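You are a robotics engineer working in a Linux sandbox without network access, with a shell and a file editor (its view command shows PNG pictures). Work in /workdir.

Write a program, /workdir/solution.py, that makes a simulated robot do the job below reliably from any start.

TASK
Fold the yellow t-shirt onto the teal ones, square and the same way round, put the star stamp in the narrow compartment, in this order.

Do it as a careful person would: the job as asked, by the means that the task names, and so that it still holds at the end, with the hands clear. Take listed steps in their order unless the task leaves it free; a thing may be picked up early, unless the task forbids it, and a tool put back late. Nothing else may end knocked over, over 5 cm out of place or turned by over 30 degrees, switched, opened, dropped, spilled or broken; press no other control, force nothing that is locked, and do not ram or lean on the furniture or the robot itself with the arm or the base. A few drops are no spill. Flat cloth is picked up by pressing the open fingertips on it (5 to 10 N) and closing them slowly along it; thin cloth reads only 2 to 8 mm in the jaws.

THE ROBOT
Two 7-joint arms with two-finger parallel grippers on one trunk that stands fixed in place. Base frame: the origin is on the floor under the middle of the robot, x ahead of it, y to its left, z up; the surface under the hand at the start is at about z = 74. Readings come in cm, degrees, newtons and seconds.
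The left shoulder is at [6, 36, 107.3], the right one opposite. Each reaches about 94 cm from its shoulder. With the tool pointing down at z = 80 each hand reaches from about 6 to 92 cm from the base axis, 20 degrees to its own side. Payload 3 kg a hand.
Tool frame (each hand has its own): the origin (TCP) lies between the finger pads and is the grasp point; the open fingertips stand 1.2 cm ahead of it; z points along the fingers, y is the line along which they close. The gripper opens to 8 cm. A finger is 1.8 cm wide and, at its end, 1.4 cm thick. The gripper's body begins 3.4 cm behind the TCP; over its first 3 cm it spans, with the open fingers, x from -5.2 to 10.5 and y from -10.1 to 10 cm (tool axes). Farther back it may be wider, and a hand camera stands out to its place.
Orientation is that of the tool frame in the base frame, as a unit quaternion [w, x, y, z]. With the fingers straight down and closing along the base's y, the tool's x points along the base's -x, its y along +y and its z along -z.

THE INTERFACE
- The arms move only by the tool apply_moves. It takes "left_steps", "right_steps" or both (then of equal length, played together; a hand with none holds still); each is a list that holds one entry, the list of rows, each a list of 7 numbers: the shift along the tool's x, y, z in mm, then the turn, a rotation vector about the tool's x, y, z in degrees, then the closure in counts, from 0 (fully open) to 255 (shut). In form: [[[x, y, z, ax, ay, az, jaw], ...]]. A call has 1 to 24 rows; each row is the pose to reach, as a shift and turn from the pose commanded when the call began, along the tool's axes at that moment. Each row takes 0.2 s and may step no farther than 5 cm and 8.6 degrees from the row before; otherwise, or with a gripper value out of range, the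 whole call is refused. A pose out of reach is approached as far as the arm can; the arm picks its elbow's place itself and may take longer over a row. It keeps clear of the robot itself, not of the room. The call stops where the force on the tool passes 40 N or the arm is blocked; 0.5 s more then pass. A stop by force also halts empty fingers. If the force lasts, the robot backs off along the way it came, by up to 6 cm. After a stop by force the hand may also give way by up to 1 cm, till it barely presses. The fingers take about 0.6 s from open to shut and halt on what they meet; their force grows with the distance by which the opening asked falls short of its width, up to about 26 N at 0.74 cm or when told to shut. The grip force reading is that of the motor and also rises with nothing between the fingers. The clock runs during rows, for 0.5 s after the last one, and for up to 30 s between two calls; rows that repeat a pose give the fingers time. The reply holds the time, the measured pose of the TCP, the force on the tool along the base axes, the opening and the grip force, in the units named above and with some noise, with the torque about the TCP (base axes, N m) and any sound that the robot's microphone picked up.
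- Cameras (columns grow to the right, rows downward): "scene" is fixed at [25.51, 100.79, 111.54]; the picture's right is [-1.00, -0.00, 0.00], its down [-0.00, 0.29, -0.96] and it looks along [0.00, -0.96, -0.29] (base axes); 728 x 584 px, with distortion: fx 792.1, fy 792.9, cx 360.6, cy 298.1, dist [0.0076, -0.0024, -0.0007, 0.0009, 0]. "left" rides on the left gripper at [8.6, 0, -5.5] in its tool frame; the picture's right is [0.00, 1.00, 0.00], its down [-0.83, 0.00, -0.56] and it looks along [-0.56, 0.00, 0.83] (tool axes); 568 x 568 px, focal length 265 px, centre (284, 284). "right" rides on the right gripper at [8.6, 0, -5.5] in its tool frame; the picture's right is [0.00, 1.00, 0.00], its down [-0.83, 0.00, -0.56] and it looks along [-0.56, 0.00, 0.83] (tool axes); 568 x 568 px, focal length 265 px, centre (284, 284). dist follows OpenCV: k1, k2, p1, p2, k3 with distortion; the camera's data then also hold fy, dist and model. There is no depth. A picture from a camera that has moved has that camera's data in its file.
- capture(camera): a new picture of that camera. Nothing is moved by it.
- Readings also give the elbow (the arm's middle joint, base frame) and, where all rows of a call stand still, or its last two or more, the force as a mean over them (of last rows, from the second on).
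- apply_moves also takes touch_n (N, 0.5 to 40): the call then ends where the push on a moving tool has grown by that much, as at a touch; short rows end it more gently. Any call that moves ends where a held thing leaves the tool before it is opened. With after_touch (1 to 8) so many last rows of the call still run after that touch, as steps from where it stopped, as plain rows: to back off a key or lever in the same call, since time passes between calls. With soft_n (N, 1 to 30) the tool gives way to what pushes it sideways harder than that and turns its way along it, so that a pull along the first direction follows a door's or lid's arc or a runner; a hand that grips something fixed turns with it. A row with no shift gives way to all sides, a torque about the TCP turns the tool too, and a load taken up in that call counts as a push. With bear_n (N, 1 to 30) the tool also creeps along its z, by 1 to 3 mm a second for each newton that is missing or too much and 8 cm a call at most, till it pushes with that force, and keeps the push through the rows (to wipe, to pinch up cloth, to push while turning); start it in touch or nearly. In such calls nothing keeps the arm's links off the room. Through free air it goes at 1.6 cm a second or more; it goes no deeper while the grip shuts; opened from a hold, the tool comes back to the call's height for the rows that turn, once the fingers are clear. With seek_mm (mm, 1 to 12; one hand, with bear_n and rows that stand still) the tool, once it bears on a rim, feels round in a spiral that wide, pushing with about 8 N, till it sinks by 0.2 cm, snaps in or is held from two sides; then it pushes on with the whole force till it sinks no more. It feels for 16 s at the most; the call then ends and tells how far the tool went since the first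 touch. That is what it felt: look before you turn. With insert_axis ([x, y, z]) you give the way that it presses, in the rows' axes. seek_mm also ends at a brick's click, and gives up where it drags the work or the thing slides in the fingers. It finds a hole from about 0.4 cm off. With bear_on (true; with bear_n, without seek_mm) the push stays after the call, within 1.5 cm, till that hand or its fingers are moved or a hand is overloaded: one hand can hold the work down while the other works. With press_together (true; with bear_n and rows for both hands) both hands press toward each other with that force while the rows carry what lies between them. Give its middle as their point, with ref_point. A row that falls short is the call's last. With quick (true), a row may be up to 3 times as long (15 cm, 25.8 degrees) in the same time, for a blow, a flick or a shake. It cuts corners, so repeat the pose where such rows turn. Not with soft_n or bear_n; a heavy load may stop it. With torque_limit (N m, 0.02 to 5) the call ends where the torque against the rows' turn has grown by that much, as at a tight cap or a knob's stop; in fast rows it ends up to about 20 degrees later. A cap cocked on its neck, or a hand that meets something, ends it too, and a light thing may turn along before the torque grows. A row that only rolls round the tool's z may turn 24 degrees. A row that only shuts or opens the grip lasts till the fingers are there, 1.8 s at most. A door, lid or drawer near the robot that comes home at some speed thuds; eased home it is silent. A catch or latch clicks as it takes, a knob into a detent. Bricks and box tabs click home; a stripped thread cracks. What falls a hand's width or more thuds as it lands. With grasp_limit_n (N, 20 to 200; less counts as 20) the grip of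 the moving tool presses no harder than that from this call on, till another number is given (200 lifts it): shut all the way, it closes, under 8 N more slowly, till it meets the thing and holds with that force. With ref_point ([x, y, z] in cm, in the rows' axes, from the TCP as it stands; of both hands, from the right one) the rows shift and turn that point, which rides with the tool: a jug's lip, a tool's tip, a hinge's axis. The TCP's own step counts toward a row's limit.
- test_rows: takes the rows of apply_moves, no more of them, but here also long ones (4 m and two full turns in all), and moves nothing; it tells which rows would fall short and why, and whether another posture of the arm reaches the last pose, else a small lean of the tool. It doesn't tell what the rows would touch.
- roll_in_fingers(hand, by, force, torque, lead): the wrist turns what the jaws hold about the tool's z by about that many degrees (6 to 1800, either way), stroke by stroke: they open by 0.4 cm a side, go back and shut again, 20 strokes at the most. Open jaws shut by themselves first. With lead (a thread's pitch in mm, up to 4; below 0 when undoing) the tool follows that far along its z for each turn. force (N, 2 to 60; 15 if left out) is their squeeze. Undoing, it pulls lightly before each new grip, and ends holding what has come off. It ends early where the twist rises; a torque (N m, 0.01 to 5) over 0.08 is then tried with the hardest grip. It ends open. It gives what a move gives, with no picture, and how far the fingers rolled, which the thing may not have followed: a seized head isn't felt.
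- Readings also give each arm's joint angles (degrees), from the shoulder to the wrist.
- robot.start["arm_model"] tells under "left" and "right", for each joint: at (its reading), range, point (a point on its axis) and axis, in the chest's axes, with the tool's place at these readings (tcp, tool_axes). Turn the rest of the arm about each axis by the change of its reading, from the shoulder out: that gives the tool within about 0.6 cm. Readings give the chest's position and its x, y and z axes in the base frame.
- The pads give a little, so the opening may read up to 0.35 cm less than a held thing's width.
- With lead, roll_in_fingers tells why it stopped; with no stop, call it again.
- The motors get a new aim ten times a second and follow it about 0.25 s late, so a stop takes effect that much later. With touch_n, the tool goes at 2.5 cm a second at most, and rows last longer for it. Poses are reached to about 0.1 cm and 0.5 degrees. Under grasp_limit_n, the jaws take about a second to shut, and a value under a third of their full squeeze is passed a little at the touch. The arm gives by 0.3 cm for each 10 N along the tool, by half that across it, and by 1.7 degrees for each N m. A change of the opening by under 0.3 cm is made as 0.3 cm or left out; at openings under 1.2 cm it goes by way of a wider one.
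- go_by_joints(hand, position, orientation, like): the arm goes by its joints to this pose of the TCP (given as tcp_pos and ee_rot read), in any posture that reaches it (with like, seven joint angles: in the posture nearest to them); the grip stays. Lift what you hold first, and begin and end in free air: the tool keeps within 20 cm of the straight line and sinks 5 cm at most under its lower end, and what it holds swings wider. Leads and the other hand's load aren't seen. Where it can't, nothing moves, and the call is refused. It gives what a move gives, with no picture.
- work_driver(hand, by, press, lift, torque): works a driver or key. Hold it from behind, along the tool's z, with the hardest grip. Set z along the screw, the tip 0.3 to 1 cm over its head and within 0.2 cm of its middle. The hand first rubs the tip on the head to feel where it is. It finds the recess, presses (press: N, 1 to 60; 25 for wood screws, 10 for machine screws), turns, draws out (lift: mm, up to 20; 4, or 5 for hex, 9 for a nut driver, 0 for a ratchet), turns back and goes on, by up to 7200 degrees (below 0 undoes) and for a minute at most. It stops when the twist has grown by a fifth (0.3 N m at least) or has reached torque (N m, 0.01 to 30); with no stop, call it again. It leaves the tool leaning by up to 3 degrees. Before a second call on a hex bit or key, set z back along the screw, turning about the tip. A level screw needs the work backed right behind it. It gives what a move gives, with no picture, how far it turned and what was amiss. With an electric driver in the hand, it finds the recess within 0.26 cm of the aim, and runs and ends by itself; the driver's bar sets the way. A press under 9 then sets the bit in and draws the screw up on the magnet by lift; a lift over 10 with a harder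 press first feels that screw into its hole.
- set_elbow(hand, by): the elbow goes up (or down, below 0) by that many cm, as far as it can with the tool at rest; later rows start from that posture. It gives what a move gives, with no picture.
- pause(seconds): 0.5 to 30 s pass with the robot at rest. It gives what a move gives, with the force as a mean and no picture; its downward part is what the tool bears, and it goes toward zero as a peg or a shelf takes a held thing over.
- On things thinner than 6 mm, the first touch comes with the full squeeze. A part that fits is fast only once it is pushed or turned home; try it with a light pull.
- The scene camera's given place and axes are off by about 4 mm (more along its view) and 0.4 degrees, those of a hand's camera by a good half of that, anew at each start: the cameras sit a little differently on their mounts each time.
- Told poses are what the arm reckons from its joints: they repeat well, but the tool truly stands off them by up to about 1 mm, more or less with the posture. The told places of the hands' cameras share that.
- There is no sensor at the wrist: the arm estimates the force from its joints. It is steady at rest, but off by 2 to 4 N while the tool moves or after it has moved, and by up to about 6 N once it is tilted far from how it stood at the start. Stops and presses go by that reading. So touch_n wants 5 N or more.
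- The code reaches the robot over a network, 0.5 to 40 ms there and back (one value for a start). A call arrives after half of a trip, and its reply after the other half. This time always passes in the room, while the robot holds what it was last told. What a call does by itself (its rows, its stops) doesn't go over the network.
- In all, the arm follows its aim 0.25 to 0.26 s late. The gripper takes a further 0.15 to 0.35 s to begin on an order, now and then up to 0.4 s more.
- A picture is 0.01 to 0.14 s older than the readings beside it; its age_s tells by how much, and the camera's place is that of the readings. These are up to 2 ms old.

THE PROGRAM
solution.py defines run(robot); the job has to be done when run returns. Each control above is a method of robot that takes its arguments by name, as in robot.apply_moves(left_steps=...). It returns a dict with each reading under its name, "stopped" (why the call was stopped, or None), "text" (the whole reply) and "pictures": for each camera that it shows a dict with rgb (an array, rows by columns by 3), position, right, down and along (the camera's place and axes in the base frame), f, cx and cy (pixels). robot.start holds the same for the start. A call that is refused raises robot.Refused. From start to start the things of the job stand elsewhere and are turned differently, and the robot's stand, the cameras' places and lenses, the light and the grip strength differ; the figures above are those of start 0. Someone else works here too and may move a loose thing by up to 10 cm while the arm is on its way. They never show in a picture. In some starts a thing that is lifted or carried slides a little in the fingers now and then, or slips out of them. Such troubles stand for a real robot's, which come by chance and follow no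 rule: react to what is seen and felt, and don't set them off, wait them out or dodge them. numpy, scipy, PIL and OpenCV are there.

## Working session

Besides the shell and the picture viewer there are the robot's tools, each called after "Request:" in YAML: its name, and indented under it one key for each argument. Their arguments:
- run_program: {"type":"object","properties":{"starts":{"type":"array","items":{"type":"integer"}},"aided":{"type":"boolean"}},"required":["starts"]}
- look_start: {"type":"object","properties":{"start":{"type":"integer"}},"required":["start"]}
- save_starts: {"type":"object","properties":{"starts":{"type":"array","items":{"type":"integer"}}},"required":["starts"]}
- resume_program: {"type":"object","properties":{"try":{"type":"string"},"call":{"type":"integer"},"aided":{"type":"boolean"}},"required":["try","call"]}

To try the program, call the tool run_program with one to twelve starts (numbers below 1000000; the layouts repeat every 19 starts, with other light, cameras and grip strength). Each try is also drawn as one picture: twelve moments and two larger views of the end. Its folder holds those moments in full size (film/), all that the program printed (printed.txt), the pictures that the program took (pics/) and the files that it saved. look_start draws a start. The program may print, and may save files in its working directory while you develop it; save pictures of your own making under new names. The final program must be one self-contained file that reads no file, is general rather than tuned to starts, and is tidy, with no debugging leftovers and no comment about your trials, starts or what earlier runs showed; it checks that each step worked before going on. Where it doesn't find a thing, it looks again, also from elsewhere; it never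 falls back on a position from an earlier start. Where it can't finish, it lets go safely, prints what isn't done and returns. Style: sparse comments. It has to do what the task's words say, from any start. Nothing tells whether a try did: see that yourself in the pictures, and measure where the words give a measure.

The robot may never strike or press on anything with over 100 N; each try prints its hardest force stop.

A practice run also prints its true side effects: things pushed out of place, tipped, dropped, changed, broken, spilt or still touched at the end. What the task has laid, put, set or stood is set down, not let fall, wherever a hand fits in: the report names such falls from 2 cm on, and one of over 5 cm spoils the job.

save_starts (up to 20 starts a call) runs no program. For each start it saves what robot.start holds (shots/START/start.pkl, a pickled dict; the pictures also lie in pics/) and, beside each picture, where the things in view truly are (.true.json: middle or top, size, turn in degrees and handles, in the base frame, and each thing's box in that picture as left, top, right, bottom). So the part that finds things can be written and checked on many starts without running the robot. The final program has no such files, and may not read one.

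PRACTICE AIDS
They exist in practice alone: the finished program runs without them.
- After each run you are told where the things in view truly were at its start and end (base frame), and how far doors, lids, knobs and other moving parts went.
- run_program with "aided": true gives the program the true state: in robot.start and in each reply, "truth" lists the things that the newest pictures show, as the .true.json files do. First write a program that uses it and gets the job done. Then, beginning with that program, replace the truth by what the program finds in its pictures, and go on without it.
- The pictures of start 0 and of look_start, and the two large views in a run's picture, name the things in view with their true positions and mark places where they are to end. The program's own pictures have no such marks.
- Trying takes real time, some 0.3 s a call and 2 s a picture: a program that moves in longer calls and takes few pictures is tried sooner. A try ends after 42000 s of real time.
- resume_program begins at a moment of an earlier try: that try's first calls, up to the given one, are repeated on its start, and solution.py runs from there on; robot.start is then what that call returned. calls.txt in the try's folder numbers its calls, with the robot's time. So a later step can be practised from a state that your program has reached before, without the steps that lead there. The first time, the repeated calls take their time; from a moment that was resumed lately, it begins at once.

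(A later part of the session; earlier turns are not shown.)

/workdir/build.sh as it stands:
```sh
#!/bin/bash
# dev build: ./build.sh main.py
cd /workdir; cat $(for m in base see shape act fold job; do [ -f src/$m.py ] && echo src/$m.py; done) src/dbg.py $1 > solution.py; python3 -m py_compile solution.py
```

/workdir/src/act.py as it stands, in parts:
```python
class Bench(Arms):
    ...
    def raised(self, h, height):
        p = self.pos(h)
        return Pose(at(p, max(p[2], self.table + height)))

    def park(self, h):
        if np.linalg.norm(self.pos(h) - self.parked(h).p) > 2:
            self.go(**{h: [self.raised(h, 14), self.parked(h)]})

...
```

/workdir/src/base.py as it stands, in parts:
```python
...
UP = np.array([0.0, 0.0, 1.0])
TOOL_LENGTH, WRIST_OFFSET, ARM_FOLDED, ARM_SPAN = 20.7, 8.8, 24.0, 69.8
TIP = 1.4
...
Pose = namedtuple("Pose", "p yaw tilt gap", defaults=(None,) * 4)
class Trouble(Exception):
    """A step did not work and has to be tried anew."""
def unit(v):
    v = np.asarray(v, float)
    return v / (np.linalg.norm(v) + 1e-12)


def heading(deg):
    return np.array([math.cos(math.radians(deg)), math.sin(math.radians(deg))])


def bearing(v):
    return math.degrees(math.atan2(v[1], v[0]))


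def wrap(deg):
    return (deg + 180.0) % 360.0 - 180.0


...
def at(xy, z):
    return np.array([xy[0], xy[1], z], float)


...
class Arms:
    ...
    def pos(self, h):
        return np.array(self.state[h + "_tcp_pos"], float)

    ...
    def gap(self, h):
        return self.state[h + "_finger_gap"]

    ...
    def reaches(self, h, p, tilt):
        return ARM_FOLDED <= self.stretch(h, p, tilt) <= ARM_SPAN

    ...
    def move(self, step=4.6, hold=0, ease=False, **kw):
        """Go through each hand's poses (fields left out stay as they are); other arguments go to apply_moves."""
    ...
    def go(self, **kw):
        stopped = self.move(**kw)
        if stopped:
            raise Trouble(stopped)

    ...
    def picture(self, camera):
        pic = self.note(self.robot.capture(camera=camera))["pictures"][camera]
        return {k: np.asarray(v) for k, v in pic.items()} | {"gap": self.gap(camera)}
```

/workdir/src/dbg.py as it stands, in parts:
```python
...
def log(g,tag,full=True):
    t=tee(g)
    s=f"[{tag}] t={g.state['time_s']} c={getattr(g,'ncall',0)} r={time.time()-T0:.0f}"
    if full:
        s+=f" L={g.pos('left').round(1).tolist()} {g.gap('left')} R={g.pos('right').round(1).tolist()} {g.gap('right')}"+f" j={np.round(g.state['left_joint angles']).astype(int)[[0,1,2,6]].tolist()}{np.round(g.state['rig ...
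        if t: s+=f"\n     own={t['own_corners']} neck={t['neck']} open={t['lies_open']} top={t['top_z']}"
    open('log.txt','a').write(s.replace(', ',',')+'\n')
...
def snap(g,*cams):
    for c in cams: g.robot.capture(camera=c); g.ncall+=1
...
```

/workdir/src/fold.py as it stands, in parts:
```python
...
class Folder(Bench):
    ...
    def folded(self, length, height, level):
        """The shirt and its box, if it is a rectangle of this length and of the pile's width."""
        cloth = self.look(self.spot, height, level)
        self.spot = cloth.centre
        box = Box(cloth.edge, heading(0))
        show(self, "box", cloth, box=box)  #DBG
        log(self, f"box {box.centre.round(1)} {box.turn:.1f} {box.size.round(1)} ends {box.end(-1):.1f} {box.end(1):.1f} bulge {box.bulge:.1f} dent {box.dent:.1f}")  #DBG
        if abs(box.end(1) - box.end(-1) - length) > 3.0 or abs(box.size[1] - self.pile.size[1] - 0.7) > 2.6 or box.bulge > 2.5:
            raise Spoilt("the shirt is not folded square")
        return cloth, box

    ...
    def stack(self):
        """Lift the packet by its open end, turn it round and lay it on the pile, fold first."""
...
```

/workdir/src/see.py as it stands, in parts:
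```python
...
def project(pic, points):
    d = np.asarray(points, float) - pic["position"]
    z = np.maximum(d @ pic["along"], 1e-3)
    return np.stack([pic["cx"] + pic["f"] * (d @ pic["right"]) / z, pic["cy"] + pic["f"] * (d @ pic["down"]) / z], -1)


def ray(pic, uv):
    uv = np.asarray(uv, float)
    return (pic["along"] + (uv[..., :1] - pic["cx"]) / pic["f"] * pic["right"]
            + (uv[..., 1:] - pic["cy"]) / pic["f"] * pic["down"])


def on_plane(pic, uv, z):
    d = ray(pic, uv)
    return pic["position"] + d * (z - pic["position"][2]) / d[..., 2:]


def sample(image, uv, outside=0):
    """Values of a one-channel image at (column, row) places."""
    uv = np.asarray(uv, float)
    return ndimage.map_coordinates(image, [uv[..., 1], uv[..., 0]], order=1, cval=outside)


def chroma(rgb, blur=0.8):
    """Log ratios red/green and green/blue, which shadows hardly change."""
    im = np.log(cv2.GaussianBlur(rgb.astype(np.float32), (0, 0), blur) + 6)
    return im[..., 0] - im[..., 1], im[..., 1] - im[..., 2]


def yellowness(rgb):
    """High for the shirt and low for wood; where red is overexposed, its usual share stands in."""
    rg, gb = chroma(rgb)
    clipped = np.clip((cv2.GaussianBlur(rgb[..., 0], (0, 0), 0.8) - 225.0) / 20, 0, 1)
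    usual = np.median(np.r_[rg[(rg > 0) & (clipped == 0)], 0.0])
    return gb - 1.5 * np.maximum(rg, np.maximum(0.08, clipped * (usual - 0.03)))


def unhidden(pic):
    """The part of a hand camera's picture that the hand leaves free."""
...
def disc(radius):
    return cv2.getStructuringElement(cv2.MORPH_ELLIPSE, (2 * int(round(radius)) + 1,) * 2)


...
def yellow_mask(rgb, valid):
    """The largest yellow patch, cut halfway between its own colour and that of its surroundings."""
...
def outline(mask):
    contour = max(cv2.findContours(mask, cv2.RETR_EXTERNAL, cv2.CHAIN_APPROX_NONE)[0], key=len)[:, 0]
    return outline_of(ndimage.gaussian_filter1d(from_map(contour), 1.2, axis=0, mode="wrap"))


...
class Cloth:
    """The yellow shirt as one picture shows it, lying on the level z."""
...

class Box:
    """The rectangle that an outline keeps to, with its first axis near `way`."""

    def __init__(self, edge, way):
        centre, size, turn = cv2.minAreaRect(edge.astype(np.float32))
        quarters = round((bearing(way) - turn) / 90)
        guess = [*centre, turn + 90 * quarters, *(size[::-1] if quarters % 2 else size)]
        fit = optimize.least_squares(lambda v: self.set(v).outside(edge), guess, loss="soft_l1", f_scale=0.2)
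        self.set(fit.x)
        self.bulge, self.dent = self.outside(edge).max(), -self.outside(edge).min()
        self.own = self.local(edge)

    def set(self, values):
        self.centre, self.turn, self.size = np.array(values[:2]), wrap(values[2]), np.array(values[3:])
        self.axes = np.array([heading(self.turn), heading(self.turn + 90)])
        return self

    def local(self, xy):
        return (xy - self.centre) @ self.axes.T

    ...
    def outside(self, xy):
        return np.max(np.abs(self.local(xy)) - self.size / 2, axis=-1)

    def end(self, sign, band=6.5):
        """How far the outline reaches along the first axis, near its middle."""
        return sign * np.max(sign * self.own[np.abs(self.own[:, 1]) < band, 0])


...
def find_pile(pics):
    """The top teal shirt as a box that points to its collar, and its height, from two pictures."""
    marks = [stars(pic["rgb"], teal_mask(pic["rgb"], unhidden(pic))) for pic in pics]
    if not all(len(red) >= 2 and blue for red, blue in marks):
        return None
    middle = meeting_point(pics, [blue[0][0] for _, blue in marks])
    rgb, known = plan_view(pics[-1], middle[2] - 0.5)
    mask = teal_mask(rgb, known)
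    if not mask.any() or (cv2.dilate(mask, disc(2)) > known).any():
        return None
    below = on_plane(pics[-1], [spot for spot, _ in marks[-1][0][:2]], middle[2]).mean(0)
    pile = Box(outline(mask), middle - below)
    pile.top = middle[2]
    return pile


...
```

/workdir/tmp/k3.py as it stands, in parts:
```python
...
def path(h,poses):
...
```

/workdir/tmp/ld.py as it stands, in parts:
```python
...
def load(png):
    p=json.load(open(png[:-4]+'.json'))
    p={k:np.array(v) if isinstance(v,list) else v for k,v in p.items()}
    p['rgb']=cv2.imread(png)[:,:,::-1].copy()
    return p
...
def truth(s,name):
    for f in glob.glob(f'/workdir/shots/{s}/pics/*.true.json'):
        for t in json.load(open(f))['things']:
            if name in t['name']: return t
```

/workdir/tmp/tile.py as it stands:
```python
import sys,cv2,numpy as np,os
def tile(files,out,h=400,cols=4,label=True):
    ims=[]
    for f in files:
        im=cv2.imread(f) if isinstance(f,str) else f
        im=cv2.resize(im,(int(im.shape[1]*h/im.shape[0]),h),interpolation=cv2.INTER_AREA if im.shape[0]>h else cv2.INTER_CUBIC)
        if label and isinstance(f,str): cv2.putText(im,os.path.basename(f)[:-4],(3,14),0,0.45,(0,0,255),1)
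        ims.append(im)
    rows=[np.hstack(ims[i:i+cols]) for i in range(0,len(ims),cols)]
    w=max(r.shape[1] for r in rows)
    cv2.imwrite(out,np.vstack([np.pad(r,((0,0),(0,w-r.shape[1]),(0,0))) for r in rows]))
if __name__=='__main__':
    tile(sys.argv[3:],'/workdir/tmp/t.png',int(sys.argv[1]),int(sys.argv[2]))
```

```bash
cd /workdir && cat tmp/s1.py; ls runs/024_start3 runs/024_start3/pics | head -80; ls runs/013_start0/pics runs/012_start0/pics; cat tmp/v3.py tmp/ld.py
```

```text
from ld import *
ims=[]
for k in (0,2,3,6,9,11,16,18):
    st=truth(k,'stamp')
    for f in sorted(glob.glob(f'runs/011_start{k}/pics/*left.png'))[1:3]:
        pic=load(f)
        uv=project(pic,st['centre'])
        im=cv2.getRectSubPix(pic['rgb'][:,:,::-1],(90,90),(float(uv[0]),float(uv[1])))
        ims.append(im)
tile(ims,'/workdir/tmp/t.png',180,8)
a=cv2.imread('/workdir/tmp/t.png')
ims=[]
for k in (0,2,3,6,9,11,16,18):
    st=truth(k,'stamp'); b=st['box']; im=cv2.imread(f'shots/{k}/pics/000_scene.png')
    ims.append(cv2.getRectSubPix(im,(110,110),((b[0]+b[2])/2,(b[1]+b[3])/2)))
tile(ims,'/workdir/tmp/t.png',180,8)
cv2.imwrite('/workdir/tmp/t.png',np.vstack([a,cv2.imread('/workdir/tmp/t.png')]))
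runs/024_start3:
calls.txt
film
film.png
log.txt
pics
printed.txt
solution.py
v01_box.pkl
v01_box.png
v02_box.pkl
v02_box.png
v03_box.pkl
v03_box.png
v04_end.pkl
v04_end.png

runs/024_start3/pics:
092_right.json
092_right.png
095_right.json
095_right.png
098_left.json
098_left.png
105_scene.json
105_scene.png
107_scene.json
107_scene.png
109_scene.json
109_scene.png
115_right.json
115_right.png
118_right.json
118_right.png
129_right.json
129_right.png
131_left.json
131_left.png
138_scene.json
138_scene.png
140_scene.json
140_scene.png
142_scene.json
142_scene.png
144_scene.json
144_scene.png
146_scene.json
146_scene.png
150_left.json
150_left.png
151_scene.json
151_scene.png
runs/012_start0/pics:
000_left.json
000_left.png
000_right.json
000_right.png
000_scene.json
000_scene.png

runs/013_start0/pics:
000_left.json
000_left.png
000_right.json
000_right.png
000_scene.json
000_scene.png
import sys,glob,cv2; sys.path.insert(0,'tmp')
from tile import tile
d=sorted(glob.glob('runs/*'))[-1]+'/' if sys.argv[1]=='last' else f'runs/{sys.argv[1]}/'
p=sorted(glob.glob(d+'pics/*.png'))
sc=[cv2.imread(f)[70:470,20:420] for f in p if 'scene' in f and '000_' not in f]
e=[cv2.imread(f)[85:275,85:275] if 'box' in f and 0 else cv2.imread(f)[65:295,65:295] for f in sorted(glob.glob(d+'v*.png'))]
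tile(e+sc,'tmp/t.png',int(sys.argv[3]) if len(sys.argv)>3 else 320,int(sys.argv[2]) if len(sys.argv)>2 else 3)
import sys,json,pickle,glob,os
sys.path.insert(0,'/workdir/tmp')
from tile import tile
exec(''.join(open(f'/workdir/src/{n}.py').read() for n in os.environ.get('MODS','base see').split()))
def load(png):
    p=json.load(open(png[:-4]+'.json'))
    p={k:np.array(v) if isinstance(v,list) else v for k,v in p.items()}
    p['rgb']=cv2.imread(png)[:,:,::-1].copy()
    return p
def start(s): return pickle.load(open(f'/workdir/shots/{s}/start.pkl','rb'))
def truth(s,name):
    for f in glob.glob(f'/workdir/shots/{s}/pics/*.true.json'):
        for t in json.load(open(f))['things']:
            if name in t['name']: return t
```

```bash
cd /workdir && python3 - <<'E'
import sys; sys.path.insert(0,'tmp')
from tile import tile
tile(['runs/024_start3/pics/150_left.png','runs/024_start3/pics/151_scene.png'],'tmp/t.png',500,2)
E
```

```text
(no output)
```

View /workdir/tmp/t.png

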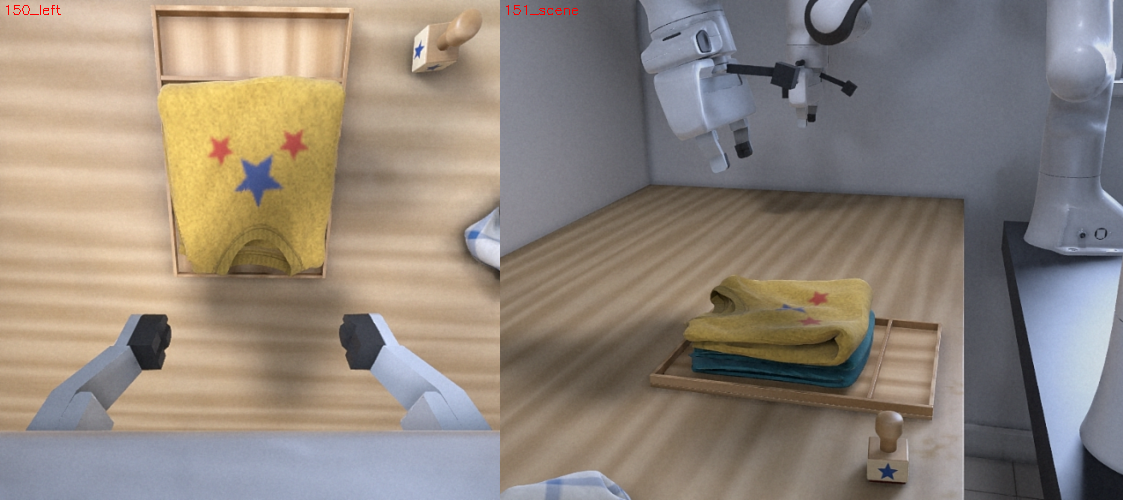

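```bash
cd /workdir
cat > tmp/s2.py <<'E'
from ld import *
ims=[]
for k in (0,2,3,6,9,11,16,18):
    c=truth(k,'narrow'); 
    f=sorted(glob.glob(f'runs/011_start{k}/pics/*left.png'))[2]
    pic=load(f)
    a=c['yaw']+90; ax=np.array([heading(a),heading(a+90)])
    u,v=np.meshgrid(np.arange(14,-14,-0.1),np.arange(7,-7,-0.1))
    xy=np.array(c['top'][:2])+np.stack([v,u],-1)@ax
    uv=project(pic,np.dstack([xy,np.full(u.shape,75.6)])).astype(np.float32)
    im=cv2.remap(pic['rgb'][:,:,::-1],uv[...,0],uv[...,1],cv2.INTER_CUBIC)
    for p in ((35,41),(245,41),(35,99),(245,99)): cv2.circle(im,p,1,(0,0,255),-1)
    ims.append(im); print(k,pic['position'].round(),c['top'])
tile(ims,'/workdir/tmp/t.png',200,3)
E
python3 tmp/s2.py
```

```text
0 [ 50.  21. 108.] [37.0, 21.1, 74.5]
2 [ 48.  13. 108.] [35.5, 18.1, 74.5]
3 [ 46.  24. 108.] [31.7, 24.3, 74.5]
6 [ 57.  14. 108.] [42.9, 12.6, 74.5]
9 [ 58.  29. 108.] [46.5, 31.1, 74.5]
11 [ 46.  15. 108.] [32.9, 16.9, 74.5]
16 [ 58.  19. 108.] [47.4, 17.1, 74.5]
18 [ 47.  31. 108.] [33.2, 31.9, 74.5]
```

View /workdir/tmp/t.png

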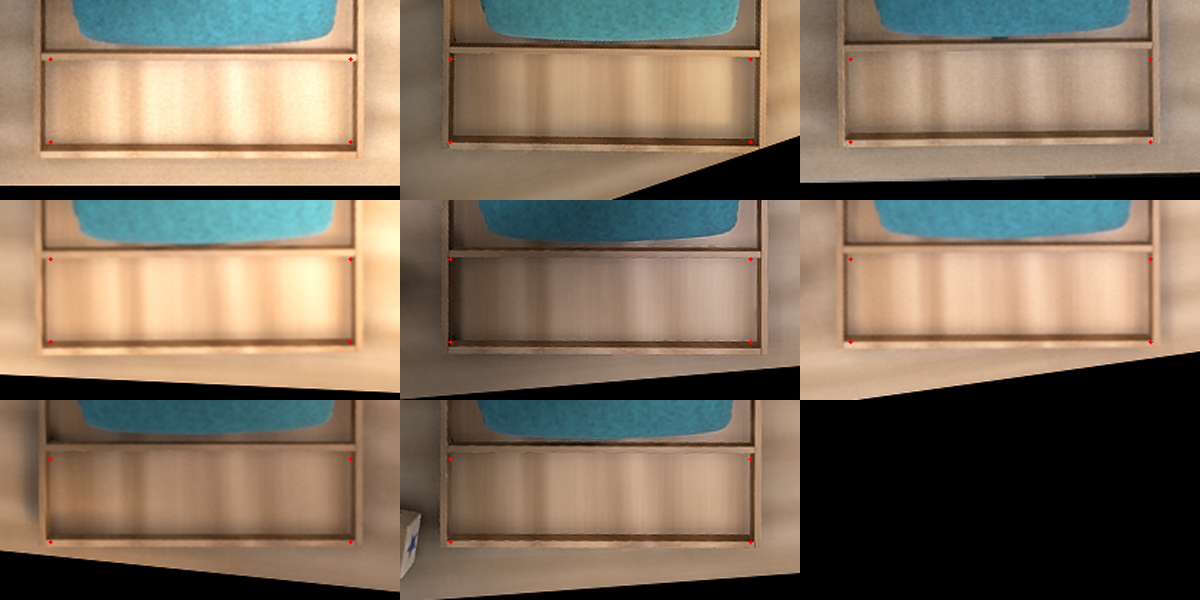

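```bash
cd /workdir && cat > tmp/s3.py <<'E'
from ld import *
def blobs(pic):
    rgb=pic['rgb']; rg,gb=chroma(rgb,0.6)
    n,lab,st,mid=cv2.connectedComponentsWithStats(((gb<-0.3)&(rgb.max(-1)>20)).astype(np.uint8))
    out=[]
    for i in range(1,n):
        if st[i,4]<6: continue
        m=(lab==i).astype(np.uint8)
        ring=(cv2.dilate(m,disc(4))>0)&(cv2.dilate(m,disc(2))==0)
        p=on_plane(pic,mid[i],75.4)
        if ray(pic,mid[i])[2]>-0.05 or not(15<p[0]<100 and -80<p[1]<80): continue
        d=(p-pic['position'])@pic['along']
        out.append((p[:2].round(1).tolist(),int(st[i,4]),round(float(max(st[i,2],st[i,3])*d/pic['f']),1),round(float(np.percentile(gb[m>0],25)),2),round(float(np.median(rg[ring])),2),round(float(np.median(gb[ring])),2)))
    return out
for k in range(19):
    t=truth(k,'stamp')['centre'][:2]
    b=blobs(load(f'shots/{k}/pics/000_scene.png'))
    good=[x for x in b if np.linalg.norm(np.array(x[0])-t)<4]; bad=sorted([x for x in b if x not in good],key=lambda x:-(x[5]-x[3]))[:2]
    print(k,t,good,'|',bad)
E
python3 tmp/s3.py | sed 's/, /,/g'
```

```text
0 [35.4,46.5] [([36.0,47.9],121,1.2,-0.48,0.14,0.07)] | [([54.2,13.7],338,5.2,-0.38,-0.35,-0.18)]
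1 [40.8,49.8] [([42.1,52.1],72,1.1,-0.49,0.11,0.12)] | [([51.8,18.1],164,3.4,-0.35,-0.37,-0.15)]
2 [33.5,40.4] [([33.4,42.0],72,1.0,-0.48,0.06,0.1)] | [([47.4,6.9],43,1.1,-0.31,-0.32,-0.21)]
3 [32.0,45.9] [([31.2,47.8],127,1.4,-0.59,0.09,0.12)] | [([46.1,19.3],382,5.2,-0.41,-0.48,-0.17),([60.0,55.4],28,1.0,-0.32,-0.08,-0.18)]
4 [42.0,45.1] [([41.8,47.3],36,1.0,-0.49,0.06,0.11)] | [([54.0,15.3],164,4.1,-0.37,-0.47,-0.15),([62.7,57.7],17,0.7,-0.31,-0.14,-0.18)]
5 [34.2,44.0] [([34.8,46.0],23,0.9,-0.44,0.1,0.16)] | [([56.5,63.2],45,1.1,-0.4,-0.05,-0.06)]
6 [43.2,34.9] [([44.2,38.1],41,0.9,-0.47,0.1,0.12)] | [([57.2,11.6],404,5.0,-0.41,-0.46,-0.11)]
7 [36.7,34.8] [([37.7,37.8],19,0.5,-0.42,0.08,0.07)] | [([49.5,16.9],474,5.1,-0.43,-0.51,-0.13)]
8 [37.1,40.2] [([38.6,40.9],43,0.9,-0.47,0.13,0.13)] | [([50.6,12.0],314,4.8,-0.39,-0.45,-0.12)]
9 [49.4,49.5] [([50.6,52.3],16,0.6,-0.37,0.11,0.1)] | [([59.3,28.0],394,5.4,-0.46,-0.56,-0.15)]
10 [46.4,48.9] [] | [([63.0,26.5],317,4.7,-0.41,-0.53,-0.14)]
11 [36.2,35.3] [([38.2,36.1],43,0.8,-0.37,0.15,0.09)] | [([45.6,9.9],328,4.3,-0.36,-0.36,-0.13)]
12 [42.0,47.0] [] | [([57.0,23.0],323,5.2,-0.42,-0.52,-0.15)]
13 [43.5,47.0] [([43.8,48.1],28,0.9,-0.48,0.1,0.11)] | [([53.9,15.2],198,4.4,-0.4,-0.48,-0.15)]
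14 [44.0,51.3] [] | [([54.1,25.1],300,5.1,-0.45,-0.51,-0.15)]
15 [36.8,44.3] [([37.5,46.2],21,0.7,-0.41,0.11,0.12)] | [([50.6,19.7],294,4.2,-0.36,-0.44,-0.1)]
16 [47.4,41.6] [([46.0,42.2],15,0.6,-0.35,0.15,0.12),([48.3,43.6],8,0.4,-0.34,0.13,0.07)] | [([64.6,15.1],277,4.7,-0.4,-0.44,-0.13)]
17 [35.8,41.0] [([35.8,38.7],6,0.7,-0.43,0.08,0.08)] | [([52.7,25.8],18,2.1,-0.31,-0.32,-0.15)]
18 [31.0,47.5] [([29.6,47.7],89,1.2,-0.52,0.09,0.09),([31.9,49.1],51,0.8,-0.48,0.12,0.11)] | [([52.5,25.2],238,4.7,-0.35,-0.37,-0.15)]
```

```bash
cd /workdir && cat > src/stamp_see.py <<'E'


STAR_HEIGHT, BLOCK_HALF, KNOB_HEIGHT = 1.4, 1.9, 5.0


def stars_on_wood(pic, z):
    """Where the picture shows small blue stars on bare wood, with their places on the level z; the plainest first."""
    rg, gb = chroma(pic["rgb"], 0.6)
    cool, yellow = -(rg + gb), yellowness(pic["rgb"])
    count, labels, stats, _ = cv2.connectedComponentsWithStats(((cool > 0.18) & (gb < -0.1)).astype(np.uint8))
    found = []
    for i in range(1, count):
        left, top, width, height, area = stats[i]
        if not 8 <= area <= 4000:
            continue
        window = np.s_[max(top - 8, 0):top + height + 8, max(left - 8, 0):left + width + 8]
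        blob = (labels[window] == i).astype(np.uint8)
        near = cv2.dilate(blob, disc(2)) > 0
        ring = (cv2.dilate(blob, disc(4)) > 0) & ~near
        around, inside = np.median(cool[window][ring]), np.percentile(cool[window][blob > 0], 75)
        weight = np.clip(cool[window] - (2 * around + inside) / 3, 0, (inside - around) / 2) * near
        if np.percentile(cool[window][ring], 80) > 0.02 or inside - around < 0.4 or np.median(yellow[window][ring]) > 0.25:
            continue
        uv = np.array(ndimage.center_of_mass(weight)[::-1]) + [window[1].start, window[0].start]
        place = on_plane(pic, uv, z)
        size = max(width, height) * ((place - pic["position"]) @ pic["along"]) / pic["f"]
        if 0.6 < size < 3.2:
            found.append(((inside - around) * math.sqrt(area), uv, place))
    return [(uv, place) for _, uv, place in sorted(found, key=lambda star: -star[0])]
E
cat > tmp/s3.py <<'E'
import os; os.environ['MODS']='base see stamp_see'
from ld import *
for k in range(19):
    t=truth(k,'stamp')['centre'][:2]
    r=[]
    for f in [f'shots/{k}/pics/000_scene.png']+sorted(glob.glob(f'runs/011_start{k}/pics/*left.png'))[1:3]:
        r.append([(p[:2]-t).round(1).tolist() for uv,p in stars_on_wood(load(f),75.4)])
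    print(k,r)
E
python3 tmp/s3.py | sed 's/, /,/g'
```

```text
0 [[[0.6,1.4]],[],[[24.0,10.4],[-0.3,-1.6]]]
1 [[[1.3,2.3]]]
2 [[[-0.1,1.6]],[],[[-0.3,-2.3],[1.9,-0.8]]]
3 [[[-0.8,1.9]],[[0.5,-1.9]],[[0.5,-2.1]]]
4 [[[-0.2,2.1]]]
5 [[[0.6,2.0]]]
6 [[[1.0,3.2]],[[21.2,11.4]],[[21.2,11.8]]]
7 [[[1.0,3.0],[3.0,1.2]]]
8 [[[1.5,0.7]]]
9 [[[1.2,2.8]],[],[[-0.8,-2.2]]]
10 [[]]
11 [[[2.0,0.9]],[],[[1.1,-1.7]]]
12 [[[0.4,2.0]]]
13 [[[0.3,1.2]]]
14 [[]]
15 [[[0.8,1.9]]]
16 [[[-1.4,0.6],[0.9,2.0]],[[28.3,21.9],[22.4,14.2],[22.2,18.6]],[[22.5,13.8],[0.0,-2.2]]]
17 [[[0.1,-2.2]]]
18 [[[-1.4,0.2],[0.9,1.6]],[],[[-0.1,-2.1],[2.2,-0.7]]]
```

```bash
cd /workdir && python3 - <<'E'
import sys; sys.path.insert(0,'tmp')
from ld import *
ims=[]
for k in (10,14,17,12,6,16):
    st=truth(k,'stamp'); pic=load(f'shots/{k}/pics/000_scene.png'); uv=project(pic,st['centre'])
    ims.append(cv2.getRectSubPix(pic['rgb'][:,:,::-1],(160,160),(float(uv[0]),float(uv[1])))); print(k,st['yaw'],uv.round())
tile(ims,'tmp/t.png',200,6)
E
```

```text
10 -97.0 [232. 523.]
14 -98.0 [519. 464.]
17 -108.0 [152. 344.]
12 -90.0 [493. 463.]
6 -103.0 [369. 529.]
16 -106.0 [225. 518.]
```

View /workdir/tmp/t.png

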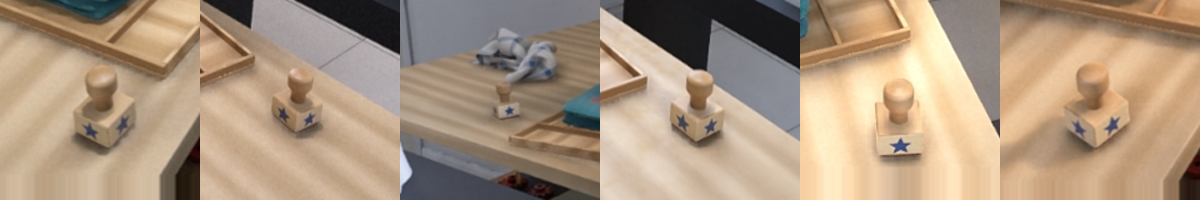

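```bash
cd /workdir && python3 - <<'E'
s=open('src/stamp_see.py').read()
s=s.replace("STAR_HEIGHT, BLOCK_HALF, KNOB_HEIGHT = 1.4, 1.9, 5.0","STAR_HEIGHT, BLOCK_HALF, KNOB_HEIGHT, KNOB_WIDTH = 1.4, 1.9, 5.1, 2.5\nCOMPARTMENT, RIM_HEIGHT, FLOOR_HEIGHT = np.array([7.0, 22.4]), 1.6, 0.5")
s=s.replace("((cool > 0.18) & (gb < -0.1))","((cool > 0.1) & (gb < -0.05))")
s+='''

def fit_stamp(pics, guess, floor):
    """The middle and the turn of the block whose faces carry the stars seen near `guess`, or None."""
    seen = [(pic, uv) for pic in pics for uv, place in stars_on_wood(pic, floor + STAR_HEIGHT) if np.linalg.norm(place[:2] - guess) < 5]

    def misfit(v):
        normals = np.array([heading(v[2] + 90 * k) for k in range(4)])
        gaps = [2 * (v[3] - STAR_HEIGHT)]
        for pic, uv in seen:
            faces = v[:2] + BLOCK_HALF * normals[normals @ (pic["position"][:2] - v[:2]) > 0]
            gaps += list(min(faces - on_plane(pic, uv, floor + v[3])[:2], key=np.linalg.norm))
        return np.array(gaps)

    places = np.array([on_plane(pic, uv, floor + STAR_HEIGHT)[:2] for pic, uv in seen]).reshape(-1, 2)
    if len({id(pic) for pic, _ in seen}) < 2 or np.ptp(places, axis=0).max() < BLOCK_HALF * 0.8:
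        return None
    start = places.mean(0) + 1.3 * unit(sum(unit(places.mean(0) - pic["position"][:2]) for pic in pics))
    fit = min((optimize.least_squares(misfit, [*start, turn, STAR_HEIGHT], x_scale=[1, 1, 20, 1]) for turn in (0, 22, 45, 67)), key=lambda f: f.cost)
    open("log.txt", "a").write(f"   stamp fit {fit.x.round(2)} n={len(seen)} worst={np.abs(fit.fun).max():.2f}\\n")  #DBG
    return (fit.x[:2], fit.x[2]) if np.abs(fit.fun).max() < 0.6 else None


def find_compartment(pic, centre, turn, z, near):
    """The box of thin wooden walls that lies within a few centimetres of the guess, or None."""
    rg, _ = chroma(pic["rgb"])
    free = unhidden(pic)
    cloth = cv2.dilate(yellow_mask(pic["rgb"], free) | (rg < -0.15).astype(np.uint8), disc(4))
    light = np.log(pic["rgb"].mean(-1) + 6)
    spans = [np.arange(-size / 2 - 4.5, size / 2 + 4.55, 0.1) for size in COMPARTMENT]
    own = np.stack(np.meshgrid(*spans, indexing="ij"), -1)
    fits = []
    for angle in turn + np.arange(-10.0, 10.1):
        axes = np.array([heading(angle), heading(angle + 90)])
        xy = centre + own @ axes
        uv = project(pic, np.dstack([xy, np.full(own.shape[:2], z)]))
        wood = (sample((free > cloth).astype(float), uv) > 0.99) & (xy[..., 0] > near + 1)
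        offset, strengths = [], []
        for k in (0, 1):
            part = wood & (np.abs(own[..., 1 - k]) < COMPARTMENT[1 - k] / 2 - 1.5)
            bend = ndimage.gaussian_filter(sample(light, uv), 1.2, order=(2 - 2 * k, 2 * k))
            lines = ndimage.gaussian_filter1d(np.abs((bend * part).mean(1 - k)), 2.5)
            apart = round(10 * COMPARTMENT[k])
            pairs = (np.sqrt(lines[:-apart]) + np.sqrt(lines[apart:]))[10:-10]
            offset.append(spans[k][10 + np.argmax(pairs)] + COMPARTMENT[k] / 2)
            strengths.append(pairs.max() ** 2 / 4 / (np.median(lines[lines > 0]) if lines.any() else 1))
            if k == 0:
                sharpness = pairs.max()
        fits.append((sharpness, min(strengths), centre + offset @ axes, angle))
    _, strength, middle, angle = max(fits, key=lambda fit: fit[0])
    open("log.txt", "a").write(f"   compartment {middle.round(2)} {angle:.1f} strength {strength:.1f}\\n")  #DBG
    return Box.of(middle, angle, COMPARTMENT) if strength > 3 else None
'''
open('src/stamp_see.py','w').write(s)

s=open('src/see.py').read()
old=s[s.index("class Box:"):s.index("    def local(self, xy):")]
new='''class Box:
    """A rectangle on the table."""

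    def __init__(self, centre, turn, size):
        self.centre, self.turn, self.size = np.array(centre), wrap(turn), np.array(size)
        self.axes = np.array([heading(turn), heading(turn + 90)])

'''
s=s.replace(old,new)
s=s.replace('''    def end(self, sign, band=6.5):
        """How far the outline reaches along the first axis, near its middle."""
        return sign * np.max(sign * self.own[np.abs(self.own[:, 1]) < band, 0])
''','''
class Outline(Box):
    """The rectangle that an outline keeps to, with its first axis near `way`."""

    def __init__(self, edge, way):
        centre, size, turn = cv2.minAreaRect(edge.astype(np.float32))
        quarters = round((bearing(way) - turn) / 90)
        guess = [*centre, turn + 90 * quarters, *(size[::-1] if quarters % 2 else size)]
        v = optimize.least_squares(lambda v: Box(v[:2], v[2], v[3:]).outside(edge), guess, loss="soft_l1", f_scale=0.2).x
        super().__init__(v[:2], v[2], v[3:])
        self.bulge, self.dent = self.outside(edge).max(), -self.outside(edge).min()
        self.own = self.local(edge)

    def end(self, sign, band=6.5):
        """How far the outline reaches along the first axis, near its middle."""
        return sign * np.max(sign * self.own[np.abs(self.own[:, 1]) < band, 0])

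    def end_at(self, sign, across):
        """How far the outline reaches along the first axis, this far to the left of its middle."""
        off = np.where(sign * self.own[:, 0] > 0, np.abs(self.own[:, 1] - across), np.inf)
        return float(np.median(self.own[off < off.min() + 0.9, 0]))

    @property
    def length(self):
        return self.end(1) - self.end(-1)
''')
s=s.replace("pile = Box(outline(mask)","pile = Outline(outline(mask)")
open('src/see.py','w').write(s)
s=open('src/stamp_see.py').read().replace("Box.of(","Box(")
open('src/stamp_see.py','w').write(s)
s=open('src/fold.py').read().replace("box = Box(cloth.edge","box = Outline(cloth.edge")
open('src/fold.py','w').write(s)
E
sed -i 's/for m in base see shape act fold job/for m in base see shape stamp_see act fold stamp job/' build.sh
cat > tmp/s4.py <<'E'
import os; os.environ['MODS']='base see stamp_see'
from ld import *
os.chdir('/workdir/tmp'); open('log.txt','w')
rng=np.random.default_rng(0)
for k in (0,2,3,6,9,11,16,18):
    c=truth(k,'narrow'); 
    pic=load(sorted(glob.glob(f'/workdir/runs/011_start{k}/pics/*left.png'))[2])
    a=c['yaw']+90
    for j in range(2):
        b=find_compartment(pic,np.array(c['top'][:2])+rng.uniform(-2,2,2),a+rng.uniform(-5,5),75.6,{0:30,6:35,9:39,16:39}.get(k,25))
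        print(k,None if b is None else ((b.centre-c['top'][:2]).round(2),round(b.turn-a,1)),open('log.txt').read().split()[-1])
pic=load('/workdir/runs/024_start3/pics/150_left.png'); b=find_compartment(pic,np.array([31,25.]),2,75.6,25); print(b.centre,b.turn)
b=find_compartment(pic,np.array([42,0.]),2,75.6,25); print(b,open('log.txt').read().split()[-1])
E
time python3 tmp/s4.py
```

```text
0 (array([-2.26,  0.06]), np.float64(0.4)) 37.9
0 (array([-2.23,  0.05]), np.float64(0.1)) 34.0
2 (array([ 0.18, -0.37]), np.float64(-0.6)) 20.9
2 (array([ 0.14, -0.5 ]), np.float64(-1.0)) 22.9
3 (array([0.66, 0.44]), np.float64(0.3)) 15.9
3 (array([0.69, 0.43]), np.float64(0.4)) 14.7
6 (array([-2.1 , -0.02]), np.float64(-2.7)) 26.7
6 (array([-2.1 , -0.02]), np.float64(-2.5)) 24.2
9 (array([ 0.08, -0.23]), np.float64(-0.0)) 28.7
9 (array([ 0.13, -0.19]), np.float64(-0.5)) 28.8
11 (array([-1.73,  0.13]), np.float64(6.4)) 15.9
11 (array([-1.81, -0.  ]), np.float64(8.1)) 15.5
16 (array([-1.25,  0.25]), np.float64(-5.7)) 19.0
16 (array([-1.27,  0.18]), np.float64(-5.8)) 16.9
18 (array([0.54, 0.24]), np.float64(-0.1)) 18.9
18 (array([0.55, 0.28]), np.float64(0.2)) 19.4
[31.8 24.7] 0.0
None 1.2
real	0m4.065s
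user	0m4.130s
sys	0m0.123s
```

```bash
cd /workdir && python3 - <<'E'
s=open('src/stamp_see.py').read()
a=s.index("def find_compartment"); 
s=s[:a]+'''def find_compartment(pic, centre, turn, z):
    """The box of thin wooden walls that lies within a few centimetres of the guess, or None."""
    rg, gb = chroma(pic["rgb"], 1.2)
    free = unhidden(pic)
    bare = (free > yellow_mask(pic["rgb"], free)) & (rg > 0)
    wood = (bare & (rg + gb > 0.55 * np.median(np.r_[(rg + gb)[bare], 0.0]))).astype(float)
    light = np.log(pic["rgb"].mean(-1) + 6)
    spans = [np.arange(-size / 2 - 4.5, size / 2 + 4.55, 0.1) for size in COMPARTMENT]
    own = np.stack(np.meshgrid(*spans, indexing="ij"), -1)
    fits = []
    for angle in turn + np.arange(-10.0, 10.1):
        axes = np.array([heading(angle), heading(angle + 90)])
        uv = project(pic, np.dstack([centre + own @ axes, np.full(own.shape[:2], z)]))
        usable = ndimage.minimum_filter(sample(wood, uv), 9) > 0.5
        offset, strength, plain = np.zeros(2), np.zeros(2), np.zeros(2)
        for k in (0, 1):
            part = usable & (np.abs(own[..., 1 - k]) < COMPARTMENT[1 - k] / 2 - 1.5)
            bend = ndimage.gaussian_filter(sample(light, uv), 1.2, order=(2 - 2 * k, 2 * k))
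            lines = ndimage.gaussian_filter1d(np.abs((bend * part).mean(1 - k)), 2.5) + 1e-4
            apart = round(10 * COMPARTMENT[k])
            pairs = np.sqrt(lines[:-apart] * lines[apart:])[10:-10]
            offset[k], strength[k], plain[k] = spans[k][10 + np.argmax(pairs)] + COMPARTMENT[k] / 2, pairs.max(), np.median(pairs)
        fits.append((strength[0], min(strength / plain), centre + offset @ axes, angle))
    _, contrast, middle, angle = max(fits, key=lambda fit: fit[0])
    open("log.txt", "a").write(f"   compartment {middle.round(2)} {angle:.1f} contrast {contrast:.1f}\\n")  #DBG
    return Box(middle, angle, COMPARTMENT) if contrast > 3 else None
'''
open('src/stamp_see.py','w').write(s)
s=open('tmp/s4.py').read().replace(",{0:30,6:35,9:39,16:39}.get(k,25))",")").replace("75.6,25)","75.6)")
open('tmp/s4.py','w').write(s)
E
python3 tmp/s4.py | sed 's/np.float64//'
```

```text
0 (array([-0.14,  0.09]), (-0.6)) 32.9
0 (array([-0.13,  0.06]), (0.1)) 32.2
2 (array([ 0.18, -0.37]), (-0.6)) 20.7
2 (array([ 0.08, -0.37]), (-1.0)) 21.3
3 (array([0.66, 0.34]), (0.3)) 13.8
3 (array([0.59, 0.23]), (0.4)) 11.1
6 (array([0.08, 0.04]), (0.3)) 22.7
6 (array([0.14, 0.08]), (0.5)) 23.1
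9 (array([ 0.08, -0.23]), (-0.0)) 27.2
9 (array([ 0.02, -0.28]), (-0.5)) 19.5
11 (array([ 0.51, -0.01]), (0.4)) 17.4
11 (array([ 0.46, -0.04]), (0.1)) 15.6
16 (array([0.59, 0.22]), (0.3)) 14.4
16 (array([0.55, 0.21]), (0.2)) 14.6
18 (array([0.43, 0.15]), (-0.1)) 18.5
18 (array([0.44, 0.18]), (0.2)) 19.3
[32.39106057 24.47564278] -1.0
None 1.3
```

```bash
cd /workdir && cat > src/stamp.py <<'E'


class Stamper(Folder):
    """Puts the stamp in the narrow compartment with the left hand."""

    def __init__(self, robot):
        super().__init__(robot)
        self.stamp = None

    def find_compartment(self):
        guess = self.pile.place([self.pile.end(-1) - 1.4 - COMPARTMENT[0] / 2, 0]), self.pile.turn
        for height in (26, 34):
            pic = self.view("left", guess[0], height)
            shirts = Cloth(pic, self.pile.top + 2)
            guesses = [guess]
            if shirts.found and height > 30:
                seen = Outline(shirts.edge, self.pile.axes[0])
                guesses.append((seen.place([seen.end(-1) - 1.4 - COMPARTMENT[0] / 2, 0]), seen.turn))
            for centre, turn in guesses:
                box = find_compartment(pic, centre, turn, self.table + RIM_HEIGHT)
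                if box:
                    return box
        raise Trouble("the narrow compartment is not in view")

    def glance(self, target, yaw, height=14):
        """A picture of a spot on the table, slantwise from close by."""
        self.park("right")
        pose = Pose(at(target - 0.75 * height * heading(yaw), self.table + height), yaw, [0, 0], 8)
        self.go(left=[self.raised("left", 14), pose])
        return self.picture("left")

    def stamp_hints(self):
        """Places where the stamp may be."""
        if self.stamp is not None:
            yield self.stamp
        views = [lambda: self.picture("scene")] + [
            lambda spot=spot, yaw=yaw: self.glance(np.array(spot), yaw, 20)
            for spot, yaw in (([42, 42], -90), ([45, 45], -170), ([68, 45], -90), ([45, 15], -90), ([65, 10], -90), ([45, -15], -90))]
        for view in views:
            for _, place in stars_on_wood(view(), self.table + STAR_HEIGHT)[:3]:
                if self.near - 3 < place[0] < 85 and -30 < place[1] < 65:
                    yield place[:2]

    def find_stamp(self, compartment):
        """The stamp's middle, its turn and the level that it stands on."""
        for hint in self.stamp_hints():
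            inside = compartment.outside(hint) < 0
            floor = self.table + FLOOR_HEIGHT * inside
            pics = [self.glance(hint, yaw) for yaw in (compartment.turn - np.array([60, 120]) if inside else (-85, -165))]
            fit = fit_stamp(pics, hint, floor)
            if fit:
                self.stamp = fit[0]
                return *fit, floor
        raise Trouble("the stamp is not in view")

    def stamp_poses(self, centre, turn, floor, compartment):
        """The grip on the knob and the pose that sets the block square in the compartment, leaning alike."""
        swing = wrap(4 * (compartment.turn - turn)) / 4
        options = []
        for aside in (0, -3, -6):
            spot = at(compartment.place([0, aside]), self.table + FLOOR_HEIGHT + KNOB_HEIGHT)
            for lean in range(-24, 25, 2):
                grip = Pose(at(centre, floor + KNOB_HEIGHT), compartment.turn - swing, lean * heading(compartment.turn - swing), 8)
                goal = Pose(spot, compartment.turn, lean * heading(compartment.turn), 0)
                if all(self.reaches("left", q.p + rise * UP, q.tilt) for q in (grip, goal) for rise in (0, 3)):
                    options.append((abs(lean) + abs(aside) / 10, grip, goal))
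        if not options:
            raise Trouble("the stamp is out of reach")
        return min(options, key=lambda o: o[0])[1:]

    def set_down(self, pose):
        """Lower the stamp till it bears; gives how much higher than expected that is."""
        self.move(left=Pose(pose.p - 0.8 * UP), step=0.2, touch_n=5)
        log(self, f"set down {self.pos('left')[2] - pose.p[2]:.2f} f={self.state['left_force']}")  #DBG
        return self.pos("left")[2] - pose.p[2]

    def release(self):
        self.go(left=[Pose(gap=3.2), Pose(gap=4.5), Pose(gap=6)], hold=2)
        self.go(left=Pose(self.pos("left") + 9 * UP))

    def place_stamp(self):
        """One try at the stamp; True once it is seen standing in the compartment."""
        compartment = self.find_compartment()
        centre, turn, floor = self.find_stamp(compartment)
        log_stamp(self, centre, turn, compartment)  #DBG
        if compartment.outside(centre) < -BLOCK_HALF + 0.3:
            return True
        grip, goal = self.stamp_poses(centre, turn, floor, compartment)
        self.go(left=[self.raised("left", 14), grip._replace(p=grip.p + 8 * UP)])
        self.go(left=Pose(grip.p + 3.5 * UP))
        stars_now = stars_on_wood(self.picture("left"), floor + STAR_HEIGHT)
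        log(self, f"hover {[(p[:2] - centre).round(2) for _, p in stars_now]} want {(-BLOCK_HALF * heading(grip.yaw)).round(2)}")  #DBG
        if not any(np.linalg.norm(place[:2] - centre + BLOCK_HALF * heading(grip.yaw)) < 0.9 for _, place in stars_now):
            raise Trouble("the stamp has been moved")
        self.go(left=grip, touch_n=8)
        self.go(left=[Pose(gap=5), Pose(gap=3.5), Pose(gap=0)], hold=3)
        log(self, "gripped")  #DBG
        if not self.holds_stamp():
            self.release()
            raise Trouble("the stamp's knob was missed")
        rise = (RIM_HEIGHT + 1.3) * UP
        over = goal._replace(p=goal.p + rise - FLOOR_HEIGHT * UP)
        self.go(left=[Pose(grip.p + rise), over], step=2.0, hold=1)
        self.stamp = None
        log(self, "carried"); snap(self, "left")  #DBG
        if not self.holds_stamp():
            self.release()
            raise Trouble("the stamp slipped from the fingers")
        self.stamp = goal.p[:2]
        if self.set_down(goal) > RIM_HEIGHT - FLOOR_HEIGHT - 0.4:
            self.go(left=[Pose(over.p + UP), grip._replace(p=grip.p + rise + UP, gap=0)], step=2.0)
            self.set_down(grip)
            self.stamp = centre
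        self.release()
        return False

    def holds_stamp(self):
        return self.aim_gap["left"] == 0 and abs(self.gap("left") - KNOB_WIDTH) < 1.0
E
cat >> src/dbg.py <<'E'
def thing(g,name):
    for t in g.state.get('truth',[]):
        if name in t['name']: return t
def log_stamp(g,centre,turn,comp):
    s=thing(g,'stamp'); c=thing(g,'narrow')
    if s: log(g,f"stamp err {(centre-s['centre'][:2]).round(2)} {wrap(4*(turn-s['yaw']))/4:.1f} tilt {s['tilt']} z {s['centre'][2]}",False)
    if c: log(g,f"comp err {(comp.centre-c['top'][:2]).round(2)} {wrap(comp.turn-90-c['yaw']):.1f} local {comp.local(centre).round(2)}",False)
E
cat > tmp/e17.py <<'E'


def run(robot):
    g = Stamper(robot)
    try:
        g.find_pile(); g.near=24; g.wall=-64
        for i in range(4):
            try:
                if g.place_stamp(): print('done',i); break
            except Trouble as e:
                log(g, "TROUBLE " + str(e)); print("TROUBLE", e)
        g.park('left')
        log(g,'end')
    except Trouble as e:
        log(g, "TROUBLE " + str(e)); print("TROUBLE", e)
E
sed -i 's/ARM_FOLDED, ARM_SPAN = 20.7, 8.8, 24.0/ARM_FOLDED, ARM_SPAN = 20.7, 8.8, 23.0/' src/base.py
./build.sh tmp/e17.py; cat tmp/d1.py | head -30; sed -n 1,60p tmp/fake.py
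```

```text
import os,sys
sys.path.insert(0,'/workdir/tmp'); os.makedirs('/workdir/tmp/dry',exist_ok=True); os.chdir('/workdir/tmp/dry')
from fake import Fake
exec(open('/workdir/solution.py').read())
r=Fake(3); g=Bench(r); g.near,g.wall,g.tray_side=30,-69,10
cloth=Cloth(g.picture('right'),74.6)
g.go(right=g.view_pose('right',[52,-40],46),left=g.parked('left')); print(g.pose('right'))
h=g.pick_heap(cloth); print(g.pose('right'))
lowest_point=lambda pics,top: top-[0,0,52]
print(g.take_lowest(h)); print(r.t)
g.go(**{h: Pose(gap=8)}, hold=2); h=OTHER[h]
g.go(**{OTHER[h]: Pose(g.pos(OTHER[h]) + [0, -14 * SIDE[h], -6])})
d=g.take_lowest(h); print(r.t)
up = g.hold_up(d - 6, 42, 55, {"left": -90, "right": 90})
mid = (g.pos(OTHER[h]) + up[OTHER[h]].p) / 2
g.go(**{h: [Pose((g.pos(h) + up[h].p) / 2), up[h]], OTHER[h]: [Pose(mid, tilt=g.pose(OTHER[h]).tilt / 2), up[OTHER[h]]]})
d = g.tighten(52); g.lay(d, 33, g.near + 2); print(r.t)
g.go(right=g.view_pose('right',[62,-22],54),left=g.parked('left')); print(g.pose('right'),r.t)
"""kinematic dry-run robot: checks row limits and IK reach; pictures come from a callback"""
import numpy as np, pickle, kin
from scipy.spatial.transform import Rotation as Rot
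class Fake:
    class Refused(Exception): pass
    def __init__(s,k=0,verbose=True):
        s.start=pickle.load(open(f'/workdir/shots/{k}/start.pkl','rb')); s.st=dict(s.start); s.t=0; s.v=verbose
        s.q={h:np.array(s.start[h+'_joint angles']) for h in('left','right')}
    def apply_moves(s,**kw):
        for h in('left','right'):
            if h+'_steps' not in kw: continue
            rows=np.array(kw[h+'_steps'][0]); assert len(rows)<=24
            p0=np.array(s.st[h+'_tcp_pos']); w,x,y,z=s.st[h+'_ee_rot']; R0=Rot.from_quat([x,y,z,w])
            said=False;pp,Rp=p0,R0;k=3 if kw.get('quick') else 1
            for i,r in enumerate(rows):
                p=p0+R0.apply(r[:3]/10);R=R0*Rot.from_rotvec(r[3:6],degrees=True)
                assert np.linalg.norm(p-pp)<=5*k and np.degrees((Rp.inv()*R).magnitude())<=8.6*k,(h,i,np.linalg.norm(p-pp),np.degrees((Rp.inv()*R).magnitude()))
                pp,Rp=p,R
                q0=s.q[h].copy(); q0[2]*=0.7; s.q[h],e,a=kin.ik(h,p,R.as_matrix(),q0)
                if (e>0.5 or a>2) and s.v and not said: said=True; print(round(s.t),'  short',h,p.round(0),round(e,1),round(a,1),s.q[h].round(0))
            x,y,z,w=R.as_quat(); s.st[h+'_tcp_pos']=p.tolist(); s.st[h+'_ee_rot']=[w,x,y,z]; s.st[h+'_finger_gap']=max(0.2,8*(1-rows[-1][6]/255))
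        s.t+=len(rows)*0.2+0.5; s.st['time_s']=round(s.t,1)
        return dict(s.st,stopped=None)
    def pause(s,seconds): return dict(s.st)
    def capture(s,camera): return dict(s.st)
```

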